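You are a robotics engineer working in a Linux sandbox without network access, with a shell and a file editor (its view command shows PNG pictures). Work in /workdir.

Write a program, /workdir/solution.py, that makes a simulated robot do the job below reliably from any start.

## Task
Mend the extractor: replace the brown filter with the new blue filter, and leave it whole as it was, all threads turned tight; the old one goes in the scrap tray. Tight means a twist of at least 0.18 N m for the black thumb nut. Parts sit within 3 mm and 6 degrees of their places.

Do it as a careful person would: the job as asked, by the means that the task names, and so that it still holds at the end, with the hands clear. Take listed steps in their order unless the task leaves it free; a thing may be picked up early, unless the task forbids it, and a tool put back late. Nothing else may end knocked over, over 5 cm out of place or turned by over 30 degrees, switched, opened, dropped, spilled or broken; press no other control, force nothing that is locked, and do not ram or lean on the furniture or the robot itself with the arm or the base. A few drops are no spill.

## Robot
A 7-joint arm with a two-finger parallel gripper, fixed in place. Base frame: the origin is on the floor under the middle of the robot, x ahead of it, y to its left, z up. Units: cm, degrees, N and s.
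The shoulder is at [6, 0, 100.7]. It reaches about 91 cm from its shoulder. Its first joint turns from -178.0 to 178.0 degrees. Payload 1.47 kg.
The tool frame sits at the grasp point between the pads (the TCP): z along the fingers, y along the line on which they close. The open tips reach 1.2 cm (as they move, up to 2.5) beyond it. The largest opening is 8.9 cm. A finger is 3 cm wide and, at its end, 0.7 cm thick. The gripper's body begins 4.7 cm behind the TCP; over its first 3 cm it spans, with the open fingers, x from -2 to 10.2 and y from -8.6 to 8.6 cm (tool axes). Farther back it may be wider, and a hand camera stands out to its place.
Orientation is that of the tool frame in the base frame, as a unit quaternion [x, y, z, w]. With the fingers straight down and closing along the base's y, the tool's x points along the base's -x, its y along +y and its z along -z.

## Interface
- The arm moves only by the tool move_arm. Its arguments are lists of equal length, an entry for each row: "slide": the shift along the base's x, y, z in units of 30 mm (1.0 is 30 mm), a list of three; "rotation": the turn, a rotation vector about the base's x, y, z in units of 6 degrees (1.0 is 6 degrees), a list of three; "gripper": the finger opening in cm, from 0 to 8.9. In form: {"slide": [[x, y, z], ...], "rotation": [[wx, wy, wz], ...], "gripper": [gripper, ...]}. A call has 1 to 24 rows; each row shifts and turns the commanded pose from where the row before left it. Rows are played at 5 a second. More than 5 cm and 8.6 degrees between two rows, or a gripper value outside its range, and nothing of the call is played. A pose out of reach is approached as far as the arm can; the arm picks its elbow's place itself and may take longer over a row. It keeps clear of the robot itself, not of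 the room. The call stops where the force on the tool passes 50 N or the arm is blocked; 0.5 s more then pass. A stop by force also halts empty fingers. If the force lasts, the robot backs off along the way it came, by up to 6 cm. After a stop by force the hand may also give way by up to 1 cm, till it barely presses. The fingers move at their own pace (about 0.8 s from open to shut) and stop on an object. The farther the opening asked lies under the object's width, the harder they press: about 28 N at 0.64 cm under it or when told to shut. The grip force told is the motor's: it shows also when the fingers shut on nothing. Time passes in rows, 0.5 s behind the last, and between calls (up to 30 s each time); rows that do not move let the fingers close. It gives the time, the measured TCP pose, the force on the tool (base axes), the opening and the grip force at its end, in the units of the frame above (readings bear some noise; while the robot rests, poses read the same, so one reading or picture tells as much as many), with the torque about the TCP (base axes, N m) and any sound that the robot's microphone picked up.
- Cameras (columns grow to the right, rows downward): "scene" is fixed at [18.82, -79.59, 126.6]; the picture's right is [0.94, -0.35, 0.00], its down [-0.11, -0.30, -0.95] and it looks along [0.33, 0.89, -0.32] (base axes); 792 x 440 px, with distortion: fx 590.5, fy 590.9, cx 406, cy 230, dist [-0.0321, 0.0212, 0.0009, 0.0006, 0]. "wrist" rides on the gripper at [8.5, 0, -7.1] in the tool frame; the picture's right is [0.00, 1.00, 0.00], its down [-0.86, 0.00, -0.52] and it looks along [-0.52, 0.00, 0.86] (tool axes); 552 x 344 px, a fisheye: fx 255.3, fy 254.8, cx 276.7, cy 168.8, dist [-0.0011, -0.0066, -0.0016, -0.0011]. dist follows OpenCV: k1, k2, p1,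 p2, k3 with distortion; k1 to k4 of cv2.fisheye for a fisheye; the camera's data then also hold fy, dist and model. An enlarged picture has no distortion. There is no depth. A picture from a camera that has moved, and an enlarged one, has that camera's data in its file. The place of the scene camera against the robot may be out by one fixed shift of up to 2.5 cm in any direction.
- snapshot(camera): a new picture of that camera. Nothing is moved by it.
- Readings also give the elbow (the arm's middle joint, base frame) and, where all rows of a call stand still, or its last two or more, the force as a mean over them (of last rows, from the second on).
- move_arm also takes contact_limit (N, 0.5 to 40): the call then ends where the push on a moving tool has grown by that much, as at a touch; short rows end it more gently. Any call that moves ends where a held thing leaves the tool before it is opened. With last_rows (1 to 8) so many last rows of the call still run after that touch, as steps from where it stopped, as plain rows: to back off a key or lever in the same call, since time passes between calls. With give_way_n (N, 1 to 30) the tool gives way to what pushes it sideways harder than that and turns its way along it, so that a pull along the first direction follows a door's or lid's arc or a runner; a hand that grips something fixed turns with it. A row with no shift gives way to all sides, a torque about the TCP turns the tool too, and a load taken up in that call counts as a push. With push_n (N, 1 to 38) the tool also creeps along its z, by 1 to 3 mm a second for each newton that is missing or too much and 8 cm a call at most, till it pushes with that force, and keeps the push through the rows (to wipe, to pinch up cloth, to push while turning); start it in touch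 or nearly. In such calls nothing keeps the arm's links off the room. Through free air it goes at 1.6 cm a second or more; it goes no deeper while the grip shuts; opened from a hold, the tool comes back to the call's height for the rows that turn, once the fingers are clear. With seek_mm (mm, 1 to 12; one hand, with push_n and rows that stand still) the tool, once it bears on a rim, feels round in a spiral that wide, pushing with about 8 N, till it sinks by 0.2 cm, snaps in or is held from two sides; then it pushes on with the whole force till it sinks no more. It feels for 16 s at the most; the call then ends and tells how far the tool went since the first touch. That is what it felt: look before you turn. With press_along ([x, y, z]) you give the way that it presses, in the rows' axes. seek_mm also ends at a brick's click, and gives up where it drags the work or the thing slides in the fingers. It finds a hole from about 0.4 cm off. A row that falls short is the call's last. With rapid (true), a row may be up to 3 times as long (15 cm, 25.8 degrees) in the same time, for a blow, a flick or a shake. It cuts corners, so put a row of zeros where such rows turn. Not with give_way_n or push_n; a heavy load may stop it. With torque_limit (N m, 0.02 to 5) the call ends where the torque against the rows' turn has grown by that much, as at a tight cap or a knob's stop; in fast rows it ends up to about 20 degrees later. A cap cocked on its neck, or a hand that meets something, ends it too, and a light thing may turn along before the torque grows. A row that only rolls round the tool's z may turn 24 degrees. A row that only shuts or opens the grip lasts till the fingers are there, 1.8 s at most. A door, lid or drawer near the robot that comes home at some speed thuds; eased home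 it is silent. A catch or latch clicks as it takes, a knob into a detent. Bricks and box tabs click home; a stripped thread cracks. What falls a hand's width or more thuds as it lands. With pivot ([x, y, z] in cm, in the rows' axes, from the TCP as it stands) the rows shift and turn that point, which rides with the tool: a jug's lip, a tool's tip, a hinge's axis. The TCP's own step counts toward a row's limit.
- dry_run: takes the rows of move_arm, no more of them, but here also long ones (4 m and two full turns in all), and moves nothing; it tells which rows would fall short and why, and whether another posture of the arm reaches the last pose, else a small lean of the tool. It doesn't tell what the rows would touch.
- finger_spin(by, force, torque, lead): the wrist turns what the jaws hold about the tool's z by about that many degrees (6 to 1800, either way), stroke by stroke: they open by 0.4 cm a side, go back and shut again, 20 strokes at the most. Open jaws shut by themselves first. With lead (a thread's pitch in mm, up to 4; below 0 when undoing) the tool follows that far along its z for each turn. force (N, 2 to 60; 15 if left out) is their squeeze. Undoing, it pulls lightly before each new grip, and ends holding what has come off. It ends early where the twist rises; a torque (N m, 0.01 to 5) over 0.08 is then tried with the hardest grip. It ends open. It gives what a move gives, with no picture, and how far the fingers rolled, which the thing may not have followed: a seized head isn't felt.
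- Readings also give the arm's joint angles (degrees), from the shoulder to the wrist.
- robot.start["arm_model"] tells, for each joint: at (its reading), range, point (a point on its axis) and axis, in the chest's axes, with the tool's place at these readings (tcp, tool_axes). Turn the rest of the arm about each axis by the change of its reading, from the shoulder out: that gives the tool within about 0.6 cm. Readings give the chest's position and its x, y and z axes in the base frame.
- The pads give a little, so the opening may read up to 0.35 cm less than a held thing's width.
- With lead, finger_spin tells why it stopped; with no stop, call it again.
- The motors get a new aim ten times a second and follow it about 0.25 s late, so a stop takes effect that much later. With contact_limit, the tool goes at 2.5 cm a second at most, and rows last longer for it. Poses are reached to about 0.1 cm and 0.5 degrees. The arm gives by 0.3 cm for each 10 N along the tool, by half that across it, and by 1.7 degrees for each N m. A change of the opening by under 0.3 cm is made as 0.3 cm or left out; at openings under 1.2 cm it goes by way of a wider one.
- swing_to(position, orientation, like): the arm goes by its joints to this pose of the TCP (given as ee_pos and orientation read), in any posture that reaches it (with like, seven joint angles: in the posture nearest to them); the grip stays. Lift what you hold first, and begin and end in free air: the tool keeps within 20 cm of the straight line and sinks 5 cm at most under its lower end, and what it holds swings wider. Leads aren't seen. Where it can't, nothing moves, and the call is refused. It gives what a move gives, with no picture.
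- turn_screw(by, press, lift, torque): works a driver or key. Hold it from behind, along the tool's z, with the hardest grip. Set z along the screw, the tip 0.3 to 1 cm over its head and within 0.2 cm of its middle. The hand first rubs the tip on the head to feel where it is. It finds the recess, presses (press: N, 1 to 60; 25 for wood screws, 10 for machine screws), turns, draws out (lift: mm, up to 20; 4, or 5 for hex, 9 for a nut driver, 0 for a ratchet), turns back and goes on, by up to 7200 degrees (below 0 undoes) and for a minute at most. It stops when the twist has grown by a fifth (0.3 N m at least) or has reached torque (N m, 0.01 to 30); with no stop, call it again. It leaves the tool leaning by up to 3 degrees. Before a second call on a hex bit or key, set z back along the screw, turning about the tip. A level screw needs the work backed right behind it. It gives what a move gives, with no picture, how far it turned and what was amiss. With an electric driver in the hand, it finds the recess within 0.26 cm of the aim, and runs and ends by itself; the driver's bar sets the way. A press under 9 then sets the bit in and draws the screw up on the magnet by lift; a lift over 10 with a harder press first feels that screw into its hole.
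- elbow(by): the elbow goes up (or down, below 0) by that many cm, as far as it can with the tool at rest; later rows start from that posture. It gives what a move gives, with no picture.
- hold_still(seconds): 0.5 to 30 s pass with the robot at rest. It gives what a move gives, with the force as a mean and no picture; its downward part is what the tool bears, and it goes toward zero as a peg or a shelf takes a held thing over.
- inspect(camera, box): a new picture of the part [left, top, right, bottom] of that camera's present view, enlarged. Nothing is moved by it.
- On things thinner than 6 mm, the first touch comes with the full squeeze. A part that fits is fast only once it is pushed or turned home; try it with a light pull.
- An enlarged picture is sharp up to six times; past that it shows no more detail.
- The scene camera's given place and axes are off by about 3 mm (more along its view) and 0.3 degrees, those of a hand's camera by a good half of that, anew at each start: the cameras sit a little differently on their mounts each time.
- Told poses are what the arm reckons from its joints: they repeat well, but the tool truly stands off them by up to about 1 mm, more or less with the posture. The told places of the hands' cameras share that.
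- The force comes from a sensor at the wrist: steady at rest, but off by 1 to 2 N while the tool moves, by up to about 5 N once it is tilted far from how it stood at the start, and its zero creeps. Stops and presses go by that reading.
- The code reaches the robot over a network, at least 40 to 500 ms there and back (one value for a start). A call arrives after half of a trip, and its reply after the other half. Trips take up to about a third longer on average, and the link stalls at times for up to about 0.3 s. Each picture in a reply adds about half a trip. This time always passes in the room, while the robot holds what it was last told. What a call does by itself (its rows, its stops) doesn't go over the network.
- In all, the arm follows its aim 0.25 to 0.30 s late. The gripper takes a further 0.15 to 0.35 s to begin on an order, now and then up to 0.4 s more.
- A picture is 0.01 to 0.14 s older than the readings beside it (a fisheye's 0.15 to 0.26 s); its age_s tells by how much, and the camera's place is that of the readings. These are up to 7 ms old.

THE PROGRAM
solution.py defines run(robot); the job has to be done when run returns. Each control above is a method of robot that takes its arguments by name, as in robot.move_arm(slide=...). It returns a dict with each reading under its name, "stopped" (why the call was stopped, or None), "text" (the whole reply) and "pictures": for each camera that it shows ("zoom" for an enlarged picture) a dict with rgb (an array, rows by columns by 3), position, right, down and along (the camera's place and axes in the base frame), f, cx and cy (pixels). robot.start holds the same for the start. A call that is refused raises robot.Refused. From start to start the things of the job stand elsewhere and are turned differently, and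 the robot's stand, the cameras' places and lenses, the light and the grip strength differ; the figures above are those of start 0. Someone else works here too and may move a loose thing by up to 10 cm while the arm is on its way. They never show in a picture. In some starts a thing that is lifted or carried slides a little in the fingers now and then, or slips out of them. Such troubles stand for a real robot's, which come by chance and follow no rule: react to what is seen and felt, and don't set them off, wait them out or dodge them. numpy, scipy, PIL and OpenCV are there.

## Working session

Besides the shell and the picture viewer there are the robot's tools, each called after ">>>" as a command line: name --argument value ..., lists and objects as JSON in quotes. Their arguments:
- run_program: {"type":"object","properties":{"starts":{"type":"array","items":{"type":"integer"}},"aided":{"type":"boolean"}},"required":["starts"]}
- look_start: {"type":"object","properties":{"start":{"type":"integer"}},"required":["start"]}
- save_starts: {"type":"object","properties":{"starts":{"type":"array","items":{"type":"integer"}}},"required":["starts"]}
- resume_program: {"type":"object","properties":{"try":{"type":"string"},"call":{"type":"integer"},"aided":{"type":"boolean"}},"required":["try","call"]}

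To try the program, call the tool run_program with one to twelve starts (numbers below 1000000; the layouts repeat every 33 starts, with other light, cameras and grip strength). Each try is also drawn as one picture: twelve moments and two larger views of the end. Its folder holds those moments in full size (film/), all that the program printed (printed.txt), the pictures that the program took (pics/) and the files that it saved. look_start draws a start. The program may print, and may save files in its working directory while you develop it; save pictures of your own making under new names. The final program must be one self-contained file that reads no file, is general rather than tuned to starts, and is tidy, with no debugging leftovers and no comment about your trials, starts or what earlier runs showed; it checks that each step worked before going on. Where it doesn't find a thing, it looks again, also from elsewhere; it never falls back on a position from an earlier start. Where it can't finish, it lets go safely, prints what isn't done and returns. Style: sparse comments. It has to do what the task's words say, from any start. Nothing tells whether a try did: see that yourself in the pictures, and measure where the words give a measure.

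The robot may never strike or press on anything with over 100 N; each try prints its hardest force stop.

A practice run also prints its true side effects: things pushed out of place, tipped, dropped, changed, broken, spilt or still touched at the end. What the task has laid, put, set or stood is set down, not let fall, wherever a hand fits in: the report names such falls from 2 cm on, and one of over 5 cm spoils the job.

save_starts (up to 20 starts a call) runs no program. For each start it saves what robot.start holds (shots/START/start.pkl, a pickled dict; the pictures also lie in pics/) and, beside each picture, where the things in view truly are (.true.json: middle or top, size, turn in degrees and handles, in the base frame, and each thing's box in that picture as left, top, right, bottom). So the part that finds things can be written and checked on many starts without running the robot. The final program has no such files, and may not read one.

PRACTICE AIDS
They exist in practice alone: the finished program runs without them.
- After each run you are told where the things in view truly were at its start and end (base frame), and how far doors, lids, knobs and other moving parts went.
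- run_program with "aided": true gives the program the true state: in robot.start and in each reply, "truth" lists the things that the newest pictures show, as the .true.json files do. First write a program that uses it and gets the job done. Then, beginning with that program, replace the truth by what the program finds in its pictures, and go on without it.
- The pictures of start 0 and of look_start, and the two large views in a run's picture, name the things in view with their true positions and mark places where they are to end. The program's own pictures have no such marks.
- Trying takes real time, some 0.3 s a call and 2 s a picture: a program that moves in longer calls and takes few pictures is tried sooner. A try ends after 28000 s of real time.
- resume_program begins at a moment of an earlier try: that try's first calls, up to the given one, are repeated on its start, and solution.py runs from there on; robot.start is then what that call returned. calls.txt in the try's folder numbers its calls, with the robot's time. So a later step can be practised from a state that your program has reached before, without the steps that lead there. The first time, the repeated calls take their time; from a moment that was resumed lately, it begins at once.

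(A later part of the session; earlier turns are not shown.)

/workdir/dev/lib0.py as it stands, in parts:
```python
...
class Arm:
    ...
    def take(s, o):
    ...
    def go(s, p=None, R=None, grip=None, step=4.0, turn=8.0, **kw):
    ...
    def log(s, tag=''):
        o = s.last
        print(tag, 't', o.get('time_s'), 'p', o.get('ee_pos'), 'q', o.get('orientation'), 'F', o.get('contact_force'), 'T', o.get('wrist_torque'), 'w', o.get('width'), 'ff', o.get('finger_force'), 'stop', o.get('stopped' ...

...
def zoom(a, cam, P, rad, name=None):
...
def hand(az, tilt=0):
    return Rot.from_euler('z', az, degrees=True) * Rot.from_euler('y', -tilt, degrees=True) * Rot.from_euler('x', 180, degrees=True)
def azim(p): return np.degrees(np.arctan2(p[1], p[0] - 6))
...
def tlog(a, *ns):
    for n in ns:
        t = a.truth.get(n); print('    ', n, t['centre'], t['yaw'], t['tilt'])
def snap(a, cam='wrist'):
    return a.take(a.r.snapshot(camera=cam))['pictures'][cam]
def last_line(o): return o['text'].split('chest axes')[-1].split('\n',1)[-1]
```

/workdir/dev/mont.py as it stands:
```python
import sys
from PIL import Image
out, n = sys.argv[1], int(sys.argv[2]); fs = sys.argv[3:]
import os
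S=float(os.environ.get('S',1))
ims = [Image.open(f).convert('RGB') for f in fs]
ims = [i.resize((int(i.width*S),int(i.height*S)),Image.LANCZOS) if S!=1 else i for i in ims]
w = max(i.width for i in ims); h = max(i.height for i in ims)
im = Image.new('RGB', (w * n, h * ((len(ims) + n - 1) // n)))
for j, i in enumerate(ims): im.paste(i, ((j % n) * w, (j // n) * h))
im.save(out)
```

```bash
cd /workdir; cut -c1-200 runs/004_start0/printed.txt | grep -v ^zoom | head -50; cat runs/004_start0/calls.txt | tail -14; python3 dev/mont.py v/a.png 3 runs/004_start0/pics/*zoom.png
```

```text
swing t 3.0 p [53.48, 23.52, 103.98] q [0.974, 0.228, -0.002, -0.001] F [-0.2, -0.1, 0.1] T [0.0, -0.04, 0.0] w 8.88 ff 0.0 stop None
time_s: 3.0
ee_pos: [53.48, 23.52, 103.98]
orientation: [0.974, 0.228, -0.002, -0.001]
contact_force: [-0.2, -0.1, 0.1]
wrist_torque: [0.0, -0.04, 0.0]
width: 8.88
finger_force: 0.0
joint angles: [26.6, 10.2, -0.3, 92.4, 0.2, 77.6, -0.2]
elbow: [15.3, 4.6, 128.6]
chest position: [-0.02, -0.0, 100.7]
chest axes: [[1.0, -0.0001, 0.0], [0.0001, 1.0, 0.0], [0.0, 0.0, 1.0]]
rep t 4.5 p [57.51, 25.53, 93.06] q [0.974, 0.228, 0.001, 0.002] F [0.3, -0.1, 0.6] T [0.03, 0.03, 0.01] w 8.88 ff 0.2 stop None
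rep t 5.3 p [57.48, 25.52, 92.96] q [0.973, 0.229, 0.003, 0.001] F [0.2, -0.1, 0.1] T [0.01, 0.02, 0.0] w 8.88 ff 0.0 stop None
rep t 6.1 p [57.53, 25.48, 93.02] q [0.973, 0.229, -0.001, -0.001] F [0.0, 0.1, -0.2] T [-0.02, 0.0, 0.0] w 8.88 ff 0.1 stop None
rep t 6.9 p [57.52, 25.48, 93.01] q [0.974, 0.225, -0.001, -0.001] F [0.2, 0.2, -0.1] T [-0.02, 0.03, 0.0] w 8.88 ff 0.0 stop None
zero t 7.7 p [57.52, 25.47, 93.01] q [0.974, 0.225, -0.001, -0.001] F [0.2, 0.1, 0.1] T [-0.01, 0.02, -0.01] w 8.88 ff 0.1 stop None
zero t 8.6 p [57.52, 25.48, 93.01] q [0.974, 0.225, -0.001, -0.001] F [0.2, 0.1, -0.1] T [0.0, 0.02, -0.01] w 8.88 ff 0.0 stop None
zero t 9.4 p [57.52, 25.47, 93.01] q [0.974, 0.225, -0.001, -0.001] F [0.2, 0.1, -0.1] T [-0.02, 0.02, 0.0] w 8.88 ff 0.1 stop None
0.3mm t 10.3 p [57.52, 25.47, 93.01] q [0.974, 0.225, -0.001, -0.001] F [0.1, 0.0, 0.0] T [0.0, 0.01, -0.01] w 8.88 ff 0.0 stop None
0.3mm t 11.1 p [57.52, 25.47, 93.01] q [0.974, 0.225, -0.001, -0.001] F [0.1, 0.0, -0.1] T [0.01, 0.0, -0.01] w 8.88 ff 0.1 stop None
0.3mm t 11.9 p [57.52, 25.47, 93.01] q [0.974, 0.225, -0.001, -0.001] F [0.0, 0.0, -0.1] T [0.01, 0.0, 0.0] w 8.88 ff 0.1 stop None
0.3mm t 12.7 p [57.52, 25.47, 93.01] q [0.974, 0.225, -0.001, -0.001] F [0.1, 0.0, -0.2] T [0.0, 0.0, -0.01] w 8.88 ff 0.1 stop None
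0.3mm t 13.5 p [57.52, 25.48, 93.01] q [0.974, 0.225, -0.001, -0.001] F [0.1, 0.0, -0.1] T [0.01, 0.01, -0.01] w 8.88 ff 0.0 stop None
0.3mm t 14.3 p [57.52, 25.48, 93.01] q [0.974, 0.225, -0.001, -0.001] F [0.2, 0.1, 0.0] T [-0.01, 0.03, 0.0] w 8.88 ff 0.0 stop None
pre t 15.7 p [57.45, 25.49, 93.01] q [0.973, 0.229, -0.001, -0.001] F [-0.1, 0.1, 0.1] T [0.0, -0.01, 0.0] w 3.99 ff 0.1 stop None
at t 16.9 p [57.53, 25.48, 90.17] q [0.974, 0.225, 0.002, 0.001] F [0.0, -0.1, -0.1] T [0.03, 0.0, 0.0] w 3.99 ff 0.0 stop None
at t 17.8 p [57.49, 25.46, 90.31] q [0.973, 0.229, -0.001, -0.001] F [0.2, 0.2, 0.0] T [-0.02, 0.03, 0.0] w 3.99 ff 0.1 stop None
shut t 19.2 p [57.49, 25.49, 90.33] q [0.973, 0.229, -0.001, -0.002] F [-0.3, 0.9, 0.3] T [0.01, 0.02, 0.0] w 2.97 ff 28.0 stop None
spin t 90.5 p [57.52, 25.52, 90.57] q [-0.283, 0.959, -0.002, 0.0] F [0.0, 0.3, 0.1] T [-0.03, -0.01, 0.0] w 4.46 ff 0.1 stop None
fingers rolled: -910.0
strokes: 6 ['stopped', 'text', 'time_s', 'ee_pos', 'orientation', 'contact_force', 'mean force', 'wrist_torque', 'width', 'finger_force', 'joint angles', 'elbow', 'chest position', 'chest axes', 'fing
     black thumb nut [57.5, 25.5, 88.3] 131.0 0
     white fume extractor [57.5, 25.5, 81.3] -56.0 0
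     grey filter cover [57.5, 25.5, 86.7] -56.0 0
spin t 153.2 p [57.5, 25.52, 90.83] q [-0.282, 0.96, 0.003, 0.003] F [0.1, 0.0, -0.2] T [0.0, 0.01, 0.0] w 4.46 ff 0.0 stop None
fingers rolled: -720.0
strokes: 5 ['stopped', 'text', 'time_s', 'ee_pos', 'orientation', 'contact_force', 'mean force', 'wrist_torque', 'width', 'finger_force', 'joint angles', 'elbow', 'chest position', 'chest axes', 'fing
     black thumb nut [57.5, 25.5, 88.5] 132.0 0
     white fume extractor [57.5, 25.5, 81.3] -56.0 0
     grey filter cover [57.5, 25.5, 86.7] -56.0 0
spin t 199.8 p [57.5, 25.48, 91.45] q [-0.28, 0.96, 0.003, 0.001] F [0.0, -0.2, -0.6] T [0.03, -0.01, 0.0] w 2.9 ff 28.0 stop it has come off its thread and is still held
fingers rolled: -540.0
strokes: 4
stopped: it has come off its thread and is still held ['stopped', 'text', 'time_s', 'ee_pos', 'orientation', 'contact_force', 'wrist_torque', 'width', 'finger_force', 'joint angles', 'elbow', 'chest p
     black thumb nut [57.5, 25.5, 89.1] -47.0 0
     white fume extractor [57.5, 25.5, 81.3] -56.0 0
     grey filter cover [57.5, 25.5, 86.7] -56.0 0
up t 200.8 p [57.51, 25.48, 95.57] q [-0.28, 0.96, 0.003, 0.001] F [0.1, -0.2, -0.3] T [0.04, 0.0, -0.01] w 2.9 ff 27.7 stop None
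23 19.3 s snapshot
24 19.4 s inspect
25 90.5 s finger_spin
26 90.5 s snapshot
27 153.2 s finger_spin
28 153.3 s snapshot
29 199.8 s finger_spin
30 199.8 s snapshot
31 199.9 s inspect
32 200.8 s move_arm
33 200.9 s snapshot
34 201.0 s inspect
35 201.1 s snapshot
36 201.3 s inspect
```

View /workdir/v/a.png

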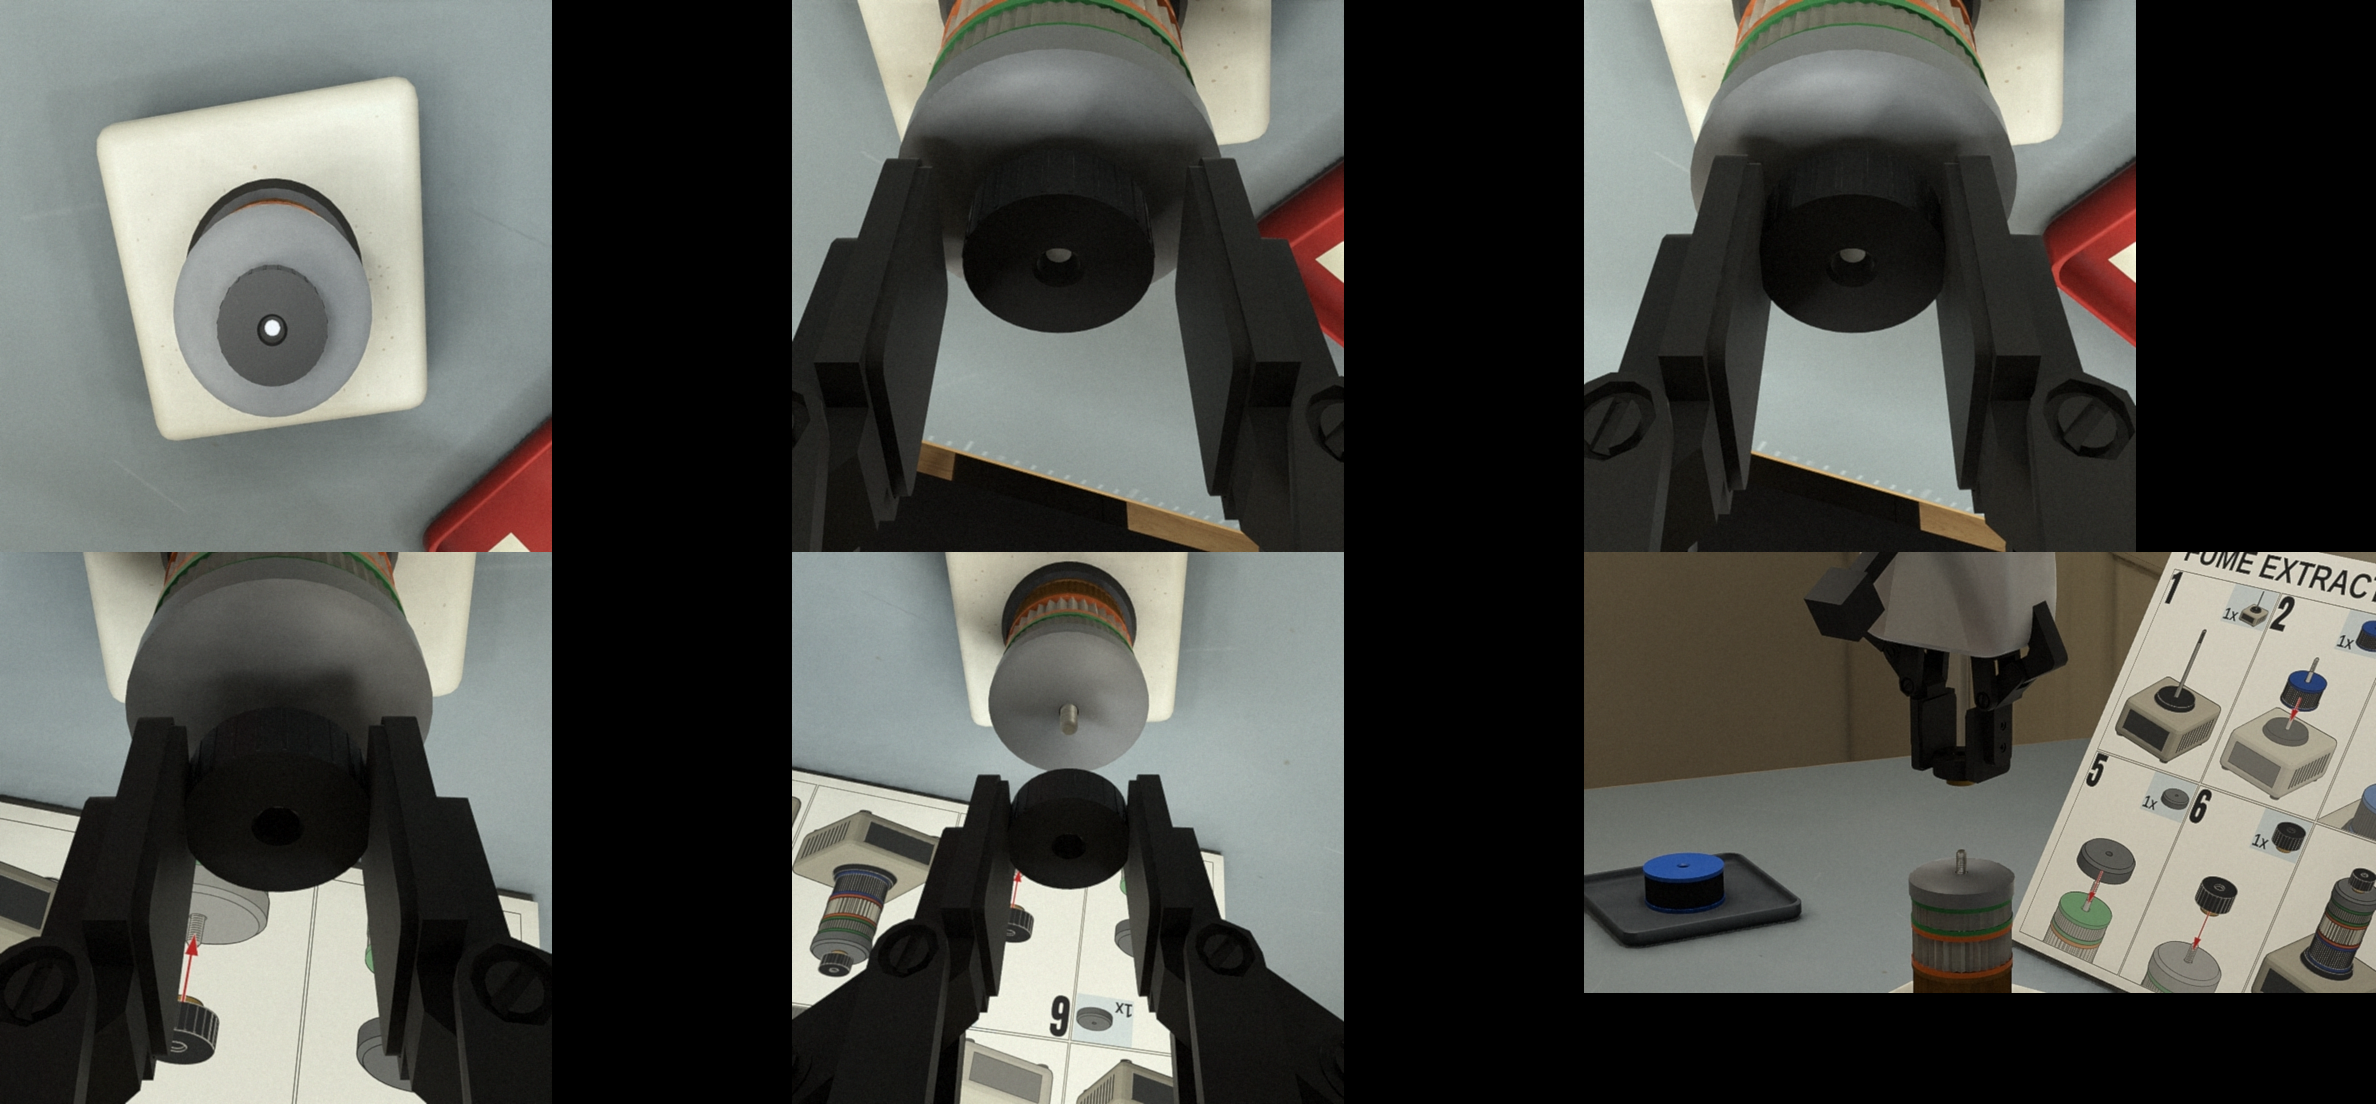

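```bash
cd /workdir; cat >> dev/lib0.py <<'EOF'

def tip(w): return np.interp(w, [0, 3, 4, 5.6, 6.5, 7.5, 8.9], [2.44, 2.5, 2.43, 2.2, 2.02, 1.76, 1.23])
def low(w, tilt): t = np.radians(tilt); return tip(w) * np.cos(t) + 1.5 * np.sin(t)
def roll_to(a, R):
    w = np.degrees((R * a.R.inv()).as_rotvec())
    j7 = a.last['joint angles'][6]
    ang = -w[2]
    if abs(j7 + ang) > 170: ang -= 360 * np.sign(ang)
    n = int(np.ceil(abs(ang) / 20))
    if n: a.take(a.r.move_arm(slide=[[0,0,0]]*n, rotation=[[0,0,-ang/n/6]]*n, gripper=[a.grip]*n))
EOF
cat > dev/e3.py <<'EOF'

def run(robot):
    t0=time.time()
    a = Arm(robot); a.grip = 0
    E = np.array([57.5,25.5]); B = np.array([49.8,61.9]); S=np.array([53.8,4.7])
    az = azim(E); R = hand(az)
    roll_to(a, R); a.log('rolled'); print(a.last['joint angles'])
    spots = {'black thumb nut':[40,16],'grey filter cover':[41,28],'green felt filter':[43,39],'pleated paper filter':[55,44]}
    def park(n, xy, ztcp, w, tilt=0, floor=74):
        Rr = hand(azim(xy), tilt)
        a.go([*xy, max(a.p[2],94)], Rr); a.go([*xy, ztcp + 1.0]); zoom(a,'wrist',a.p-[0,0,2],5,n+' held')
        a.go([*xy, ztcp - 1], step=0.2, contact_limit=3); a.log('down '+n)
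        a.go(grip=w + 1.2); a.go([*xy, ztcp + 5]); zoom(a,'wrist',[*xy,75],5,n+' parked'); tlog(a, n); a.go([*xy, 94])
    park('black thumb nut', spots['black thumb nut'], 74+3.1, 3)
    for n, zb, w in (('grey filter cover',86.2,5.8),('green felt filter',84.6,5.6),('pleated paper filter',82.2,5.6)):
        a.go([*E, 94], R, grip=7.2); zoom(a,'wrist',[*E,zb],7,n+' on stack')
        a.go([*E, zb + 0.2 + tip(w)], R, step=1.5); a.log('at')
        a.go(grip=0); a.log('shut '+n)
        a.go([*E, 92.5], R, step=1, contact_limit=8); a.log('up')
        zoom(a,'wrist',a.p-[0,0,2],7,n+' lifted'); tlog(a, n, 'white fume extractor','brown filter')
        park(n, spots[n], 74.2+tip(w), w)
    n='brown filter'; Rt = hand(az, 30)
    a.go([*E, 94], Rt, grip=7.2); zoom(a,'wrist',[*E,82],7,n+' on stack')
    a.go([*E, 79.6 + 0.4 + low(5.6,30)], Rt, step=1.5, contact_limit=5); a.log('at')
    a.go(grip=0); a.log('shut '+n)
    zoom(a,'scene',[*E,84],12,n+' gripped')
    a.go([*E, 93], Rt, step=1, contact_limit=8); a.log('up')
    zoom(a,'wrist',a.p-[0,0,2],7,n+' lifted'); tlog(a, n, 'white fume extractor')
    park(n, S, 74.8+low(5.6,30), 5.6, 30)
    a.go([*E, 94], R); zoom(a,'wrist',[*E,83],8,'bare rod')
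    n='blue filter'; Rb = hand(azim(B), 35)
    a.go([*B, 90], Rb, grip=7.5); a.log('over blue')
    a.go([*B, 82], Rb); zoom(a,'wrist',[*B,76],6,n)
    a.go([*B, 74.4 + 0.4 + low(5.6,35)], Rb, step=1.5, contact_limit=5); a.log('at')
    a.go(grip=0); a.log('shut '+n)
    a.go([*B, 90], Rb); Rt = hand(az, 35); a.go([*(B+E)/2, 96], Rt);  a.go([*E, 96], Rt); a.go([*E, 92.5], Rt); a.log('over rod')
    zoom(a,'wrist',a.p-[0,0,2],7,n+' over rod'); tlog(a, n, 'white fume extractor')
    a.go([*E, 79.6+low(5.6,35)-0.3], Rt, step=0.4, contact_limit=4); a.log('in'); snap(a); tlog(a, n, 'white fume extractor')
    print(time.time()-t0)
EOF
cat dev/lib0.py dev/e3.py > solution.py
```

```text
(no output)
```

>>> resume_program --try "004_start0" --call 32 --aided true

```text
start 0: the program ran to its end; ended at 312 s after 102 calls; force stops 0; side effects: ex carbon is still touched; picture: runs/005_start0/film.png
truly, at the start (base frame, cm): white fume extractor middle [57.5, 25.5, 81.3], turned -56.0 degrees; blue filter middle [49.8, 61.9, 75.7], turned -83.0 degrees; pleated paper filter middle [57.5, 25.5, 83.4], turned -56.0 degrees; green felt filter middle [57.5, 25.5, 85.4], turned -56.0 degrees; grey filter cover middle [57.5, 25.5, 86.7], turned -56.0 degrees; black thumb nut middle [57.5, 25.5, 88.1], turned -56.0 degrees; brown filter middle [57.5, 25.5, 80.9], turned -56.0 degrees; scrap tray top [53.8, 4.7, 74.4], turned -107.0 degrees
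truly, at the end (base frame, cm): white fume extractor middle [57.5, 25.5, 81.3], turned -56.0 degrees; blue filter middle [57.6, 25.5, 88.1], turned -111.0 degrees; pleated paper filter middle [55.1, 44.0, 75.2], turned -40.0 degrees; green felt filter middle [43.1, 39.0, 74.8], turned -35.0 degrees; grey filter cover middle [41.1, 28.1, 74.5], turned -43.0 degrees; black thumb nut middle [40.1, 16.0, 74.8], turned 127.0 degrees; brown filter middle [53.8, 4.7, 75.7], turned -77.0 degrees; scrap tray top [53.8, 4.7, 74.4], turned -107.0 degrees; scrap tray middle [53.8, 4.7, 75.2], turned -107.0 degrees; extractor leaflet middle [83.7, 29.6, 87.3], turned -73.0 degrees; spares tray middle [49.8, 61.9, 74.6], turned -83.0 degrees
.0956, 0.0158], 'along': [-0.0157, -0.0014, -0.9999], 'f': 565.7, 'cx': 273.4, 'cy': 70.7, 'age_s': 0.229}
down brown filter t 289.8 p [53.78, 4.71, 78.07] q [0.964, 0.046, 0.26, -0.012] F [-0.2, 0.4, -0.4] T [-0.08, -0.07, -0.04] w 5.54 ff 27.5 stop stopped in row 4: the force on the tool changed by as much as was asked; the commanded pose now lies on the row's line, as far along as the tool got
zoom brown filter parked [207, 147, 347, 287] (552, 552, 3) {'position': [57.56, 5.12, 92.9], 'right': [0.0949, -0.9955, 0.0009], 'down': [-0.9954, -0.0949, 0.0161], 'along': [-0.016, -0.0025, -0.9999], 'f': 905.9, 'cx': 274.4, 'cy': 82.2, 'age_s': 0.246}
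     brown filter [53.8, 4.7, 75.7] -77.0 0
zoom bare rod [174, 41, 378, 245] (552, 552, 3) {'position': [65.14, 29.35, 101.07], 'right': [0.44, -0.898, 0.0034], 'down': [-0.7712, -0.3759, 0.5139], 'along': [-0.4602, -0.2287, -0.8578], 'f': 592.3, 'cx': 278.0, 'cy': 352.3, 'age_s': 0.23}
over blue t 298.3 p [49.72, 61.92, 89.93] q [0.847, 0.439, 0.267, -0.137] F [0.8, 0.6, 0.3] T [-0.09, 0.08, 0.02] w 7.42 ff 0.0 stop None
zoom blue filter [186, 139, 367, 320] (552, 552, 3) {'position': [51.42, 64.39, 92.6], 'right': [0.8174, -0.576, 0.0032], 'down': [-0.5747, -0.8158, -0.0661], 'along': [0.0407, 0.0522, -0.9978], 'f': 648.2, 'cx': 276.5, 'cy': 84.6, 'age_s': 0.23}
at t 301.9 p [49.87, 61.86, 77.35] q [0.848, 0.438, 0.265, -0.14] F [0.7, 0.5, 0.4] T [-0.08, 0.09, 0.04] w 7.42 ff 0.0 stop None
shut blue filter t 303.9 p [49.84, 61.87, 77.37] q [0.847, 0.438, 0.265, -0.141] F [0.8, 0.4, 0.5] T [-0.06, 0.11, 0.04] w 5.61 ff 28.6 stop None
over rod t 309.6 p [57.53, 25.51, 92.61] q [0.929, 0.217, 0.293, -0.066] F [0.4, 0.6, -0.8] T [-0.06, 0.01, -0.03] w 5.61 ff 27.6 stop None
zoom blue filter over rod [139, 105, 414, 344] (552, 552, 3) {'position': [60.12, 26.89, 103.24], 'right': [0.4427, -0.8967, 0.005], 'down': [-0.8947, -0.442, -0.0647], 'along': [0.0603, 0.0242, -0.9979], 'f': 371.0, 'cx': 276.4, 'cy': 152.5, 'age_s': 0.241}
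     blue filter [57.6, 25.5, 90.9] -111.0 1
     white fume extractor [57.5, 25.5, 81.3] -56.0 0
in t 312.3 p [57.52, 25.51, 89.73] q [0.929, 0.217, 0.291, -0.067] F [-0.5, 0.6, -1.4] T [-0.01, -0.02, -0.02] w 5.61 ff 28.3 stop stopped in row 9: the force on the tool changed by as much as was asked; the commanded pose now lies on the row's line, as far along as the tool got
     blue filter [57.6, 25.5, 88.1] -111.0 1
     white fume extractor [57.5, 25.5, 81.3] -56.0 0
110.98045015335083
```

```bash
cd /workdir; R=$(ls -d runs/* | tail -1); echo $R; cut -c1-200 $R/printed.txt | grep -v ^zoom | head -70; S=0.6 python3 dev/mont.py v/a.png 6 $R/pics/*zoom.png
```

```text
runs/005_start0
rolled t 203.4 p [57.55, 25.52, 95.49] q [0.974, 0.227, 0.001, 0.003] F [0.2, -0.3, -0.5] T [0.05, 0.02, 0.01] w 2.9 ff 28.0 stop None
[15.6, 21.3, 13.0, 91.8, -5.3, 67.6, 3.5]
down black thumb nut t 209.1 p [40.08, 15.96, 77.13] q [0.975, 0.222, -0.002, 0.0] F [-0.3, -0.3, 0.1] T [0.04, 0.0, 0.0] w 2.9 ff 27.4 stop stopped in row 7: the force on the tool changed by as much 
     black thumb nut [40.1, 16.0, 74.8] 127.0 0
at t 216.2 p [57.48, 25.44, 88.52] q [0.974, 0.226, 0.002, -0.001] F [0.1, -0.3, -0.4] T [0.04, 0.02, 0.01] w 7.16 ff 0.0 stop None
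shut grey filter cover t 218.2 p [57.43, 25.45, 88.55] q [0.974, 0.226, 0.0, -0.003] F [0.1, -0.2, -0.4] T [0.04, -0.01, 0.0] w 5.71 ff 27.6 stop None
up t 220.4 p [57.48, 25.5, 92.46] q [0.973, 0.23, -0.001, 0.001] F [0.3, -0.1, -0.8] T [0.02, 0.03, 0.01] w 5.71 ff 27.4 stop None
     grey filter cover [57.6, 25.5, 90.6] -55.0 0
     white fume extractor [57.5, 25.5, 81.3] -56.0 0
     brown filter [57.5, 25.5, 80.9] -56.0 0
down grey filter cover t 226.5 p [41.02, 28.03, 76.38] q [0.944, 0.331, -0.001, 0.0] F [0.2, 0.1, -0.2] T [0.02, 0.04, 0.01] w 5.71 ff 28.0 stop stopped in row 8: the force on the tool changed by as m
     grey filter cover [41.1, 28.1, 74.5] -43.0 0
at t 234.0 p [57.44, 25.45, 86.98] q [0.974, 0.228, -0.001, 0.0] F [0.1, -0.4, -0.2] T [0.06, 0.01, 0.01] w 7.23 ff 0.1 stop None
shut green felt filter t 236.0 p [57.44, 25.47, 86.99] q [0.974, 0.228, 0.0, 0.0] F [-0.1, -0.3, -0.4] T [0.04, -0.01, 0.0] w 5.51 ff 28.0 stop None
up t 238.8 p [57.54, 25.51, 92.55] q [0.974, 0.228, -0.001, 0.0] F [0.2, -0.5, -0.7] T [0.08, 0.03, -0.01] w 5.51 ff 27.6 stop None
     green felt filter [57.6, 25.5, 91.0] -56.0 0
     white fume extractor [57.5, 25.5, 81.3] -56.0 0
     brown filter [57.5, 25.5, 80.9] -56.0 0
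down green felt filter t 244.5 p [43.01, 38.97, 76.38] q [0.919, 0.395, 0.0, 0.0] F [0.2, -0.2, 0.0] T [0.04, 0.0, 0.01] w 5.51 ff 27.5 stop stopped in row 7: the force on the tool changed by as much 
     green felt filter [43.1, 39.0, 74.8] -35.0 0
at t 252.2 p [57.48, 25.43, 84.58] q [0.973, 0.229, 0.0, 0.0] F [0.1, -0.2, -0.4] T [0.03, 0.01, 0.0] w 7.16 ff 0.0 stop None
shut pleated paper filter t 254.0 p [57.47, 25.43, 84.62] q [0.973, 0.229, -0.002, 0.003] F [-0.3, -0.3, 0.2] T [0.06, -0.01, 0.01] w 5.54 ff 26.9 stop None
up t 257.7 p [57.48, 25.57, 92.5] q [0.974, 0.225, 0.001, 0.0] F [0.0, -0.1, -0.8] T [0.02, 0.0, -0.01] w 5.54 ff 27.3 stop None
     pleated paper filter [57.5, 25.6, 91.3] -56.0 0
     white fume extractor [57.5, 25.5, 81.3] -56.0 0
     brown filter [57.5, 25.5, 80.9] -56.0 0
down pleated paper filter t 264.4 p [55.02, 43.99, 76.42] q [0.934, 0.358, -0.001, -0.001] F [0.1, -0.5, 0.2] T [0.06, 0.0, 0.01] w 5.54 ff 27.9 stop stopped in row 7: the force on the tool changed by
     pleated paper filter [55.1, 44.0, 75.2] -40.0 0
at t 277.2 p [57.49, 25.45, 83.29] q [0.94, 0.222, 0.254, -0.06] F [0.6, 0.4, -0.3] T [-0.04, 0.04, 0.0] w 7.16 ff 0.0 stop stopped in row 8: the force on the tool changed by as much as was asked; the
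shut brown filter t 279.9 p [57.45, 25.43, 83.28] q [0.94, 0.222, 0.254, -0.06] F [0.6, 1.7, -0.6] T [0.01, -0.01, 0.0] w 5.54 ff 27.7 stop None
up t 284.7 p [57.51, 25.47, 93.02] q [0.941, 0.222, 0.248, -0.059] F [0.4, 0.4, -1.1] T [-0.01, -0.01, -0.02] w 5.54 ff 27.2 stop None
     brown filter [57.5, 25.5, 90.6] -56.0 1
     white fume extractor [57.5, 25.5, 81.3] -56.0 0
down brown filter t 289.8 p [53.78, 4.71, 78.07] q [0.964, 0.046, 0.26, -0.012] F [-0.2, 0.4, -0.4] T [-0.08, -0.07, -0.04] w 5.54 ff 27.5 stop stopped in row 4: the force on the tool changed by as mu
     brown filter [53.8, 4.7, 75.7] -77.0 0
over blue t 298.3 p [49.72, 61.92, 89.93] q [0.847, 0.439, 0.267, -0.137] F [0.8, 0.6, 0.3] T [-0.09, 0.08, 0.02] w 7.42 ff 0.0 stop None
at t 301.9 p [49.87, 61.86, 77.35] q [0.848, 0.438, 0.265, -0.14] F [0.7, 0.5, 0.4] T [-0.08, 0.09, 0.04] w 7.42 ff 0.0 stop None
shut blue filter t 303.9 p [49.84, 61.87, 77.37] q [0.847, 0.438, 0.265, -0.141] F [0.8, 0.4, 0.5] T [-0.06, 0.11, 0.04] w 5.61 ff 28.6 stop None
over rod t 309.6 p [57.53, 25.51, 92.61] q [0.929, 0.217, 0.293, -0.066] F [0.4, 0.6, -0.8] T [-0.06, 0.01, -0.03] w 5.61 ff 27.6 stop None
     blue filter [57.6, 25.5, 90.9] -111.0 1
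     white fume extractor [57.5, 25.5, 81.3] -56.0 0
in t 312.3 p [57.52, 25.51, 89.73] q [0.929, 0.217, 0.291, -0.067] F [-0.5, 0.6, -1.4] T [-0.01, -0.02, -0.02] w 5.61 ff 28.3 stop stopped in row 9: the force on the tool changed by as much as was ask
     blue filter [57.6, 25.5, 88.1] -111.0 1
     white fume extractor [57.5, 25.5, 81.3] -56.0 0
110.98045015335083
```

View /workdir/v/a.png

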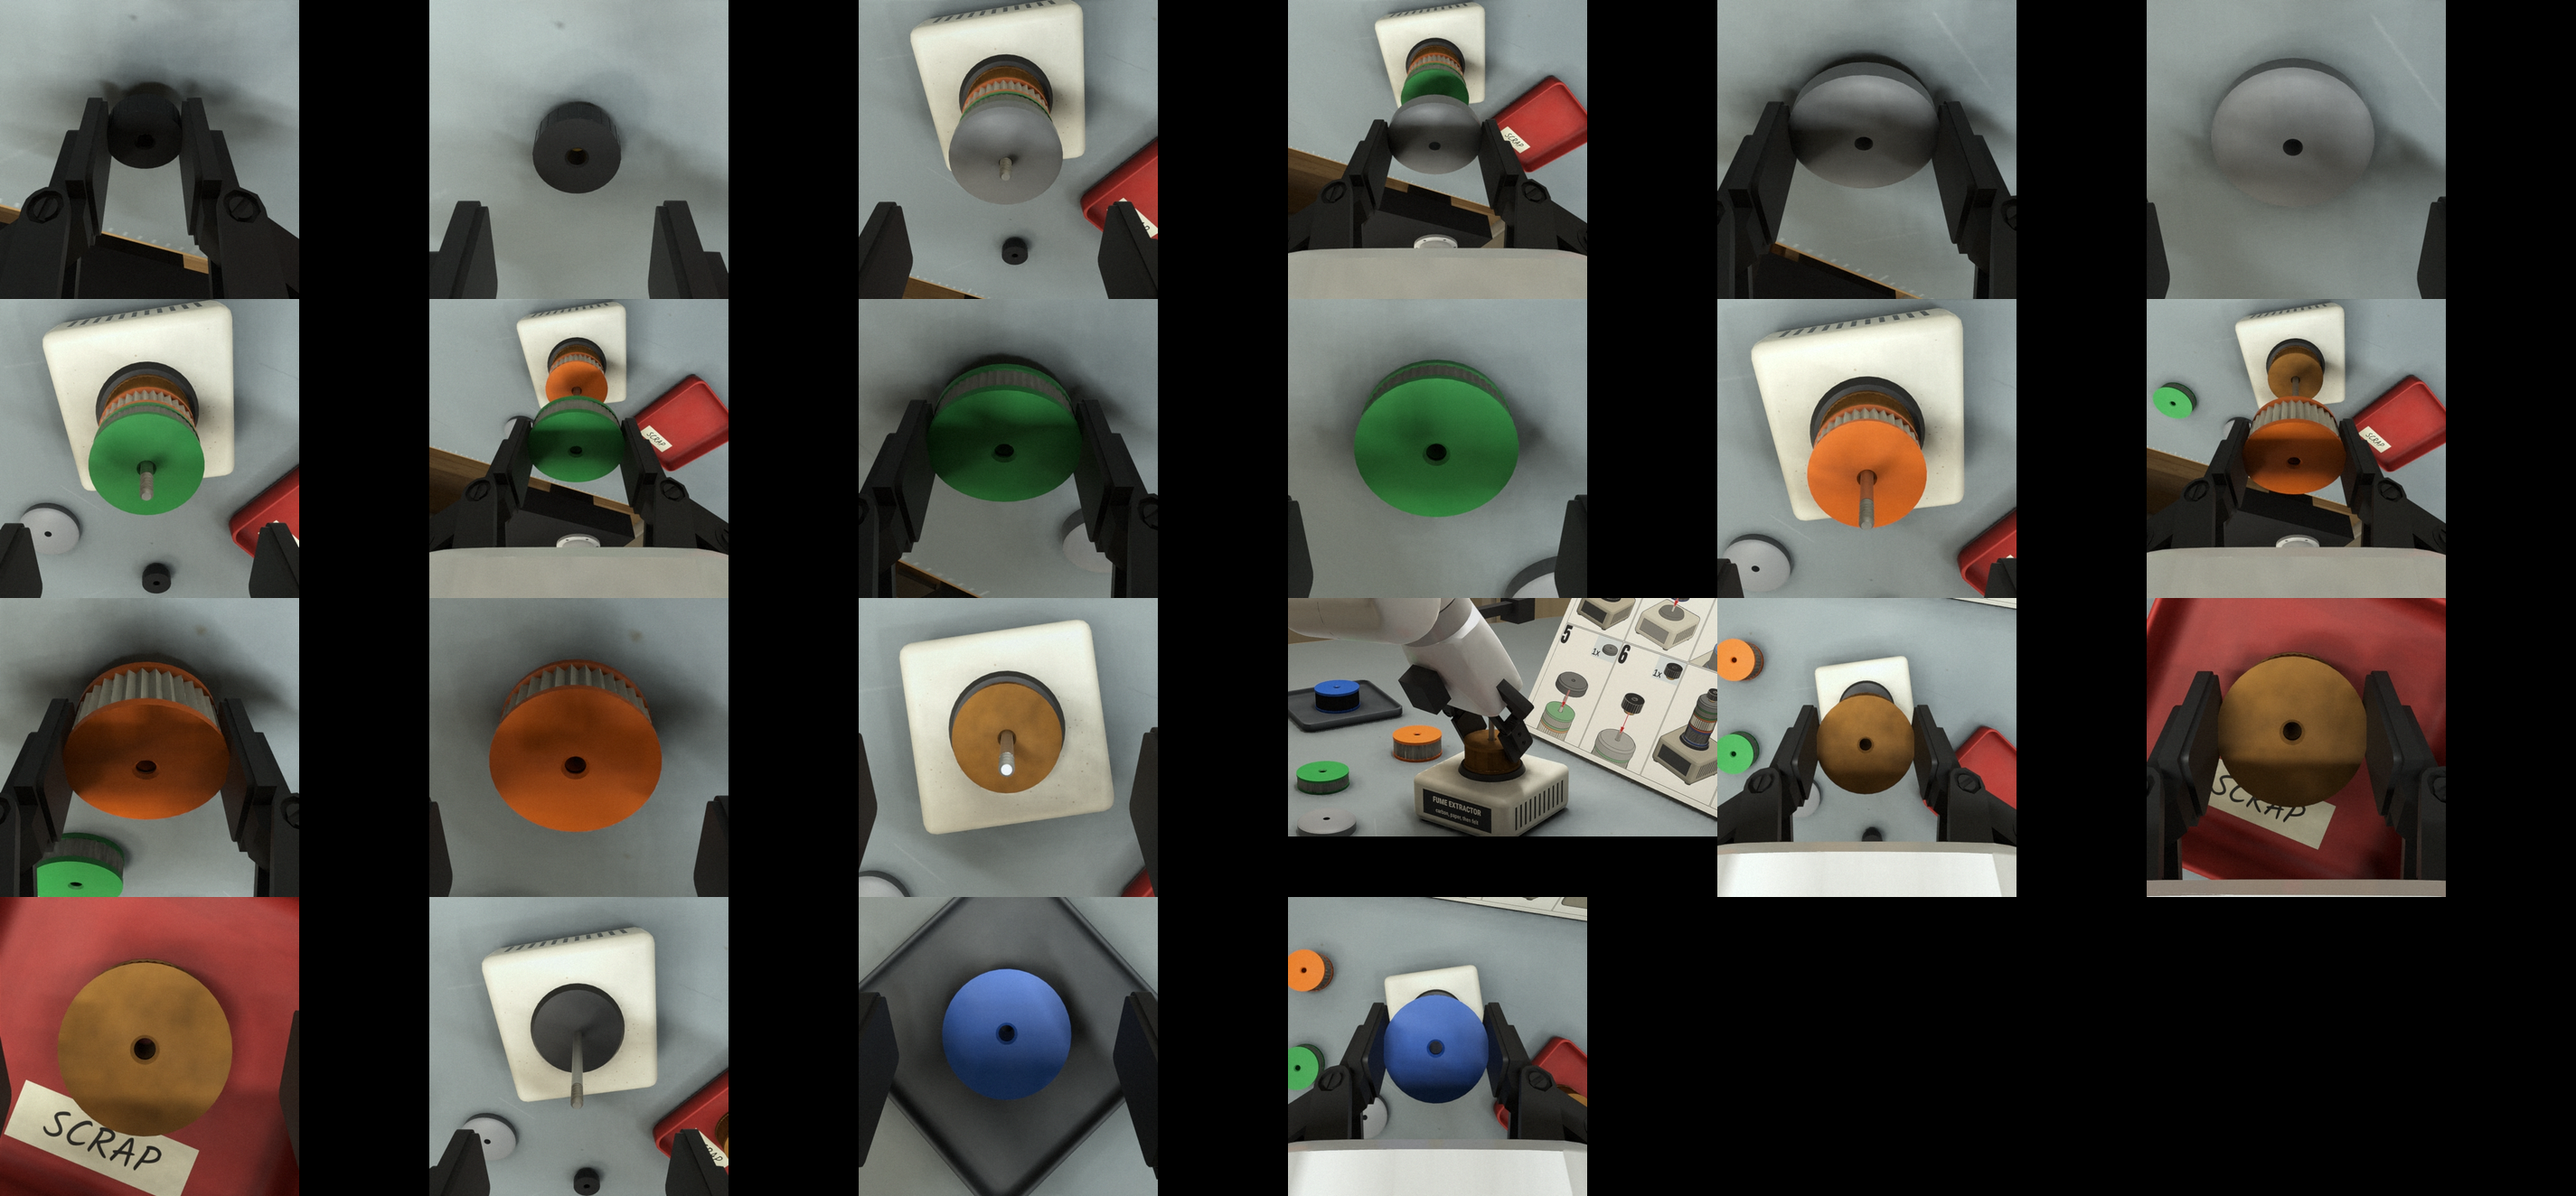

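```bash
cd /workdir; cat > dev/e4.py <<'EOF'

def run(robot):
    t0=time.time()
    a = Arm(robot); a.grip = 0
    E = np.array([57.5,25.5]); az = azim(E); R = hand(az); Rt = hand(az, 35)
    for z in np.arange(89, 81.5, -1):
        o=a.go([*E, z], Rt, step=0.5); a.log('step')
        if o['contact_force'][2]>8: break
    snap(a); tlog(a, 'blue filter', 'white fume extractor')
    zoom(a,'scene',[*E,84],8,' gripped')
    a.go(a.p+[0,0,0.3]); a.go(grip=7.2); a.go([*E, 93], step=1.5); tlog(a, 'blue filter')
    for t in (35, 40, 45, 50):
        a.go([*E, 90], hand(az,t)); a.go([*E, 85]); a.go([*E, 81], step=0.3, contact_limit=3); a.log('tilt %d, lowest %.2f' % (t, a.p[2]-low(7.2,t))); a.go([*E, 90])
    a.go([*E, 93], R); a.go([*E, 86]);  a.go([*E, 81], step=0.3, contact_limit=3); a.log('upright'); a.go([*E, 94])
    spots = {'black thumb nut':[40.1,16],'grey filter cover':[41.1,28.1],'green felt filter':[43.1,39],'pleated paper filter':[55.1,44]}
    for n, zb, w, off in (('pleated paper filter',82.2,5.6,0),('green felt filter',84.6,5.6,0.15),('grey filter cover',86.2,5.8,0.3)):
        xy = spots[n]
        a.go([*xy, 94], hand(azim(xy)), grip=7.2); a.go([*xy, 78]); a.go([*xy, 74.25+tip(w)]); a.go(grip=0); a.log('shut '+n)
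        a.go([*xy, 94]); a.go([*E, 94], R); X = E + [off, 0]; a.go([*X, 88.5+tip(w)+0.8], R); snap(a); tlog(a, n)
        a.go([*X, zb+0.25+tip(w)-0.3], R, step=0.3, contact_limit=5); a.log('in')
        if a.p[2] > zb+0.25+tip(w)+0.3:
            o=a.take(robot.move_arm(slide=[[0,0,0]]*4, rotation=[[0,0,0]]*4, gripper=[0]*4, push_n=8, seek_mm=5)); a.log('seek'); print(last_line(o))
        snap(a); tlog(a, n, 'white fume extractor')
        a.go(grip=7.2); a.go([*E, 94]); snap(a); tlog(a, n)
    n='black thumb nut'; xy = spots[n]; w=3
    a.go([*xy, 94], hand(azim(xy)), grip=4.5); a.go([*xy, 79]); a.go([*xy, 74.5+tip(w)]); a.go(grip=0); a.log('shut '+n)
    a.go([*xy, 94]); a.go([*E, 94], R); a.go([*E, 92.3], R); snap(a); tlog(a, n)
    a.go([*E, 90], R, step=0.2, contact_limit=3); a.log('touch');  snap(a); tlog(a, n)
    print(time.time()-t0)
EOF
cat dev/lib0.py dev/e4.py > solution.py
```

```text
(no output)
```

>>> resume_program --try "005_start0" --call 102 --aided true

```text
start 0: the program ran to its end; ended at 425 s after 86 calls; force stops 0; side effects: ex nut is still touched; picture: runs/006_start0/film.png
truly, at the start (base frame, cm): white fume extractor middle [57.5, 25.5, 81.3], turned -56.0 degrees; blue filter middle [49.8, 61.9, 75.7], turned -83.0 degrees; pleated paper filter middle [57.5, 25.5, 83.4], turned -56.0 degrees; green felt filter middle [57.5, 25.5, 85.4], turned -56.0 degrees; grey filter cover middle [57.5, 25.5, 86.7], turned -56.0 degrees; black thumb nut middle [57.5, 25.5, 88.1], turned -56.0 degrees; brown filter middle [57.5, 25.5, 80.9], turned -56.0 degrees; scrap tray top [53.8, 4.7, 74.4], turned -107.0 degrees
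truly, at the end (base frame, cm): white fume extractor middle [57.5, 25.7, 81.3], turned -55.0 degrees; blue filter middle [49.8, 61.9, 75.7], turned -83.0 degrees; pleated paper filter middle [54.3, 45.9, 75.2], turned -29.0 degrees; green felt filter middle [57.6, 25.7, 83.0], turned -53.0 degrees; grey filter cover middle [57.6, 25.7, 84.3], turned -56.0 degrees; black thumb nut middle [57.5, 25.5, 89.2], turned 131.0 degrees; brown filter middle [57.5, 25.6, 80.9], turned -56.0 degrees; scrap tray top [53.8, 4.7, 74.4], turned -107.0 degrees; scrap tray middle [53.8, 4.7, 75.2], turned -107.0 degrees; extractor leaflet middle [83.7, 29.6, 87.3], turned -73.0 degrees; spares tray middle [49.8, 61.9, 74.6], turned -83.0 degrees
43.2, 38.96, 76.48] q [0.92, 0.392, -0.001, 0.001] F [-0.1, -0.2, -0.2] T [0.02, -0.04, 0.01] w 5.51 ff 27.5 stop None
     green felt filter [57.7, 25.5, 89.9] -53.0 0
in t 380.6 p [57.6, 25.51, 90.9] q [0.974, 0.226, 0.0, 0.0] F [-0.5, 0.9, -0.1] T [0.07, 0.03, 0.0] w 5.48 ff 27.6 stop stopped in row 5: the force on the tool changed by as much as was asked; the commanded pose now lies on the row's line, as far along as the tool got
seek t 387.6 p [57.58, 25.72, 84.65] q [0.974, 0.227, 0.001, 0.0] F [0.1, -0.4, 0.4] T [0.07, 0.02, -0.01] w 5.48 ff 27.4 stop stopped in row 4: it sank and bears again, or is held from two sides; the commanded pose is now the measured one
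stops so far: 1
stopped in row 4: it sank and bears again, or is held from two sides; the commanded pose is now the measured one
     green felt filter [57.6, 25.7, 83.0] -53.0 0
     white fume extractor [57.5, 25.7, 81.3] -55.0 0
     green felt filter [57.6, 25.7, 83.0] -53.0 0
shut grey filter cover t 396.1 p [41.08, 28.06, 76.42] q [0.944, 0.331, 0.0, -0.002] F [0.1, -0.4, -0.3] T [0.06, 0.0, 0.0] w 5.71 ff 27.8 stop None
     grey filter cover [57.8, 25.5, 89.6] -55.0 0
in t 402.1 p [57.83, 25.5, 90.96] q [0.974, 0.228, 0.001, 0.001] F [-0.1, -0.5, 0.0] T [0.06, 0.02, 0.0] w 5.71 ff 28.2 stop stopped in row 5: the force on the tool changed by as much as was asked; the commanded pose now lies on the row's line, as far along as the tool got
seek t 409.2 p [57.52, 25.67, 86.23] q [0.974, 0.225, 0.0, -0.002] F [0.0, -0.4, 0.0] T [0.03, 0.02, -0.01] w 5.71 ff 28.2 stop stopped in row 4: it sank and bears again, or is held from two sides; the commanded pose is now the measured one
stops so far: 1
stopped in row 4: it sank and bears again, or is held from two sides; the commanded pose is now the measured one
     grey filter cover [57.5, 25.7, 84.4] -56.0 0
     white fume extractor [57.5, 25.7, 81.3] -55.0 0
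     grey filter cover [57.6, 25.7, 84.3] -56.0 0
shut black thumb nut t 418.6 p [40.09, 15.98, 77.02] q [0.976, 0.217, -0.002, -0.001] F [0.1, -0.5, -0.5] T [0.06, 0.0, 0.01] w 2.9 ff 27.9 stop None
     black thumb nut [57.5, 25.5, 90.1] 128.0 1
touch t 425.0 p [57.54, 25.58, 91.43] q [0.973, 0.229, -0.001, -0.002] F [0.4, 0.0, -0.4] T [0.11, 0.03, 0.01] w 2.87 ff 27.7 stop stopped in row 7: the force on the tool changed by as much as was asked; the commanded pose now lies on the row's line, as far along as the tool got
     black thumb nut [57.5, 25.5, 89.2] 131.0 0
119.7554783821106
```

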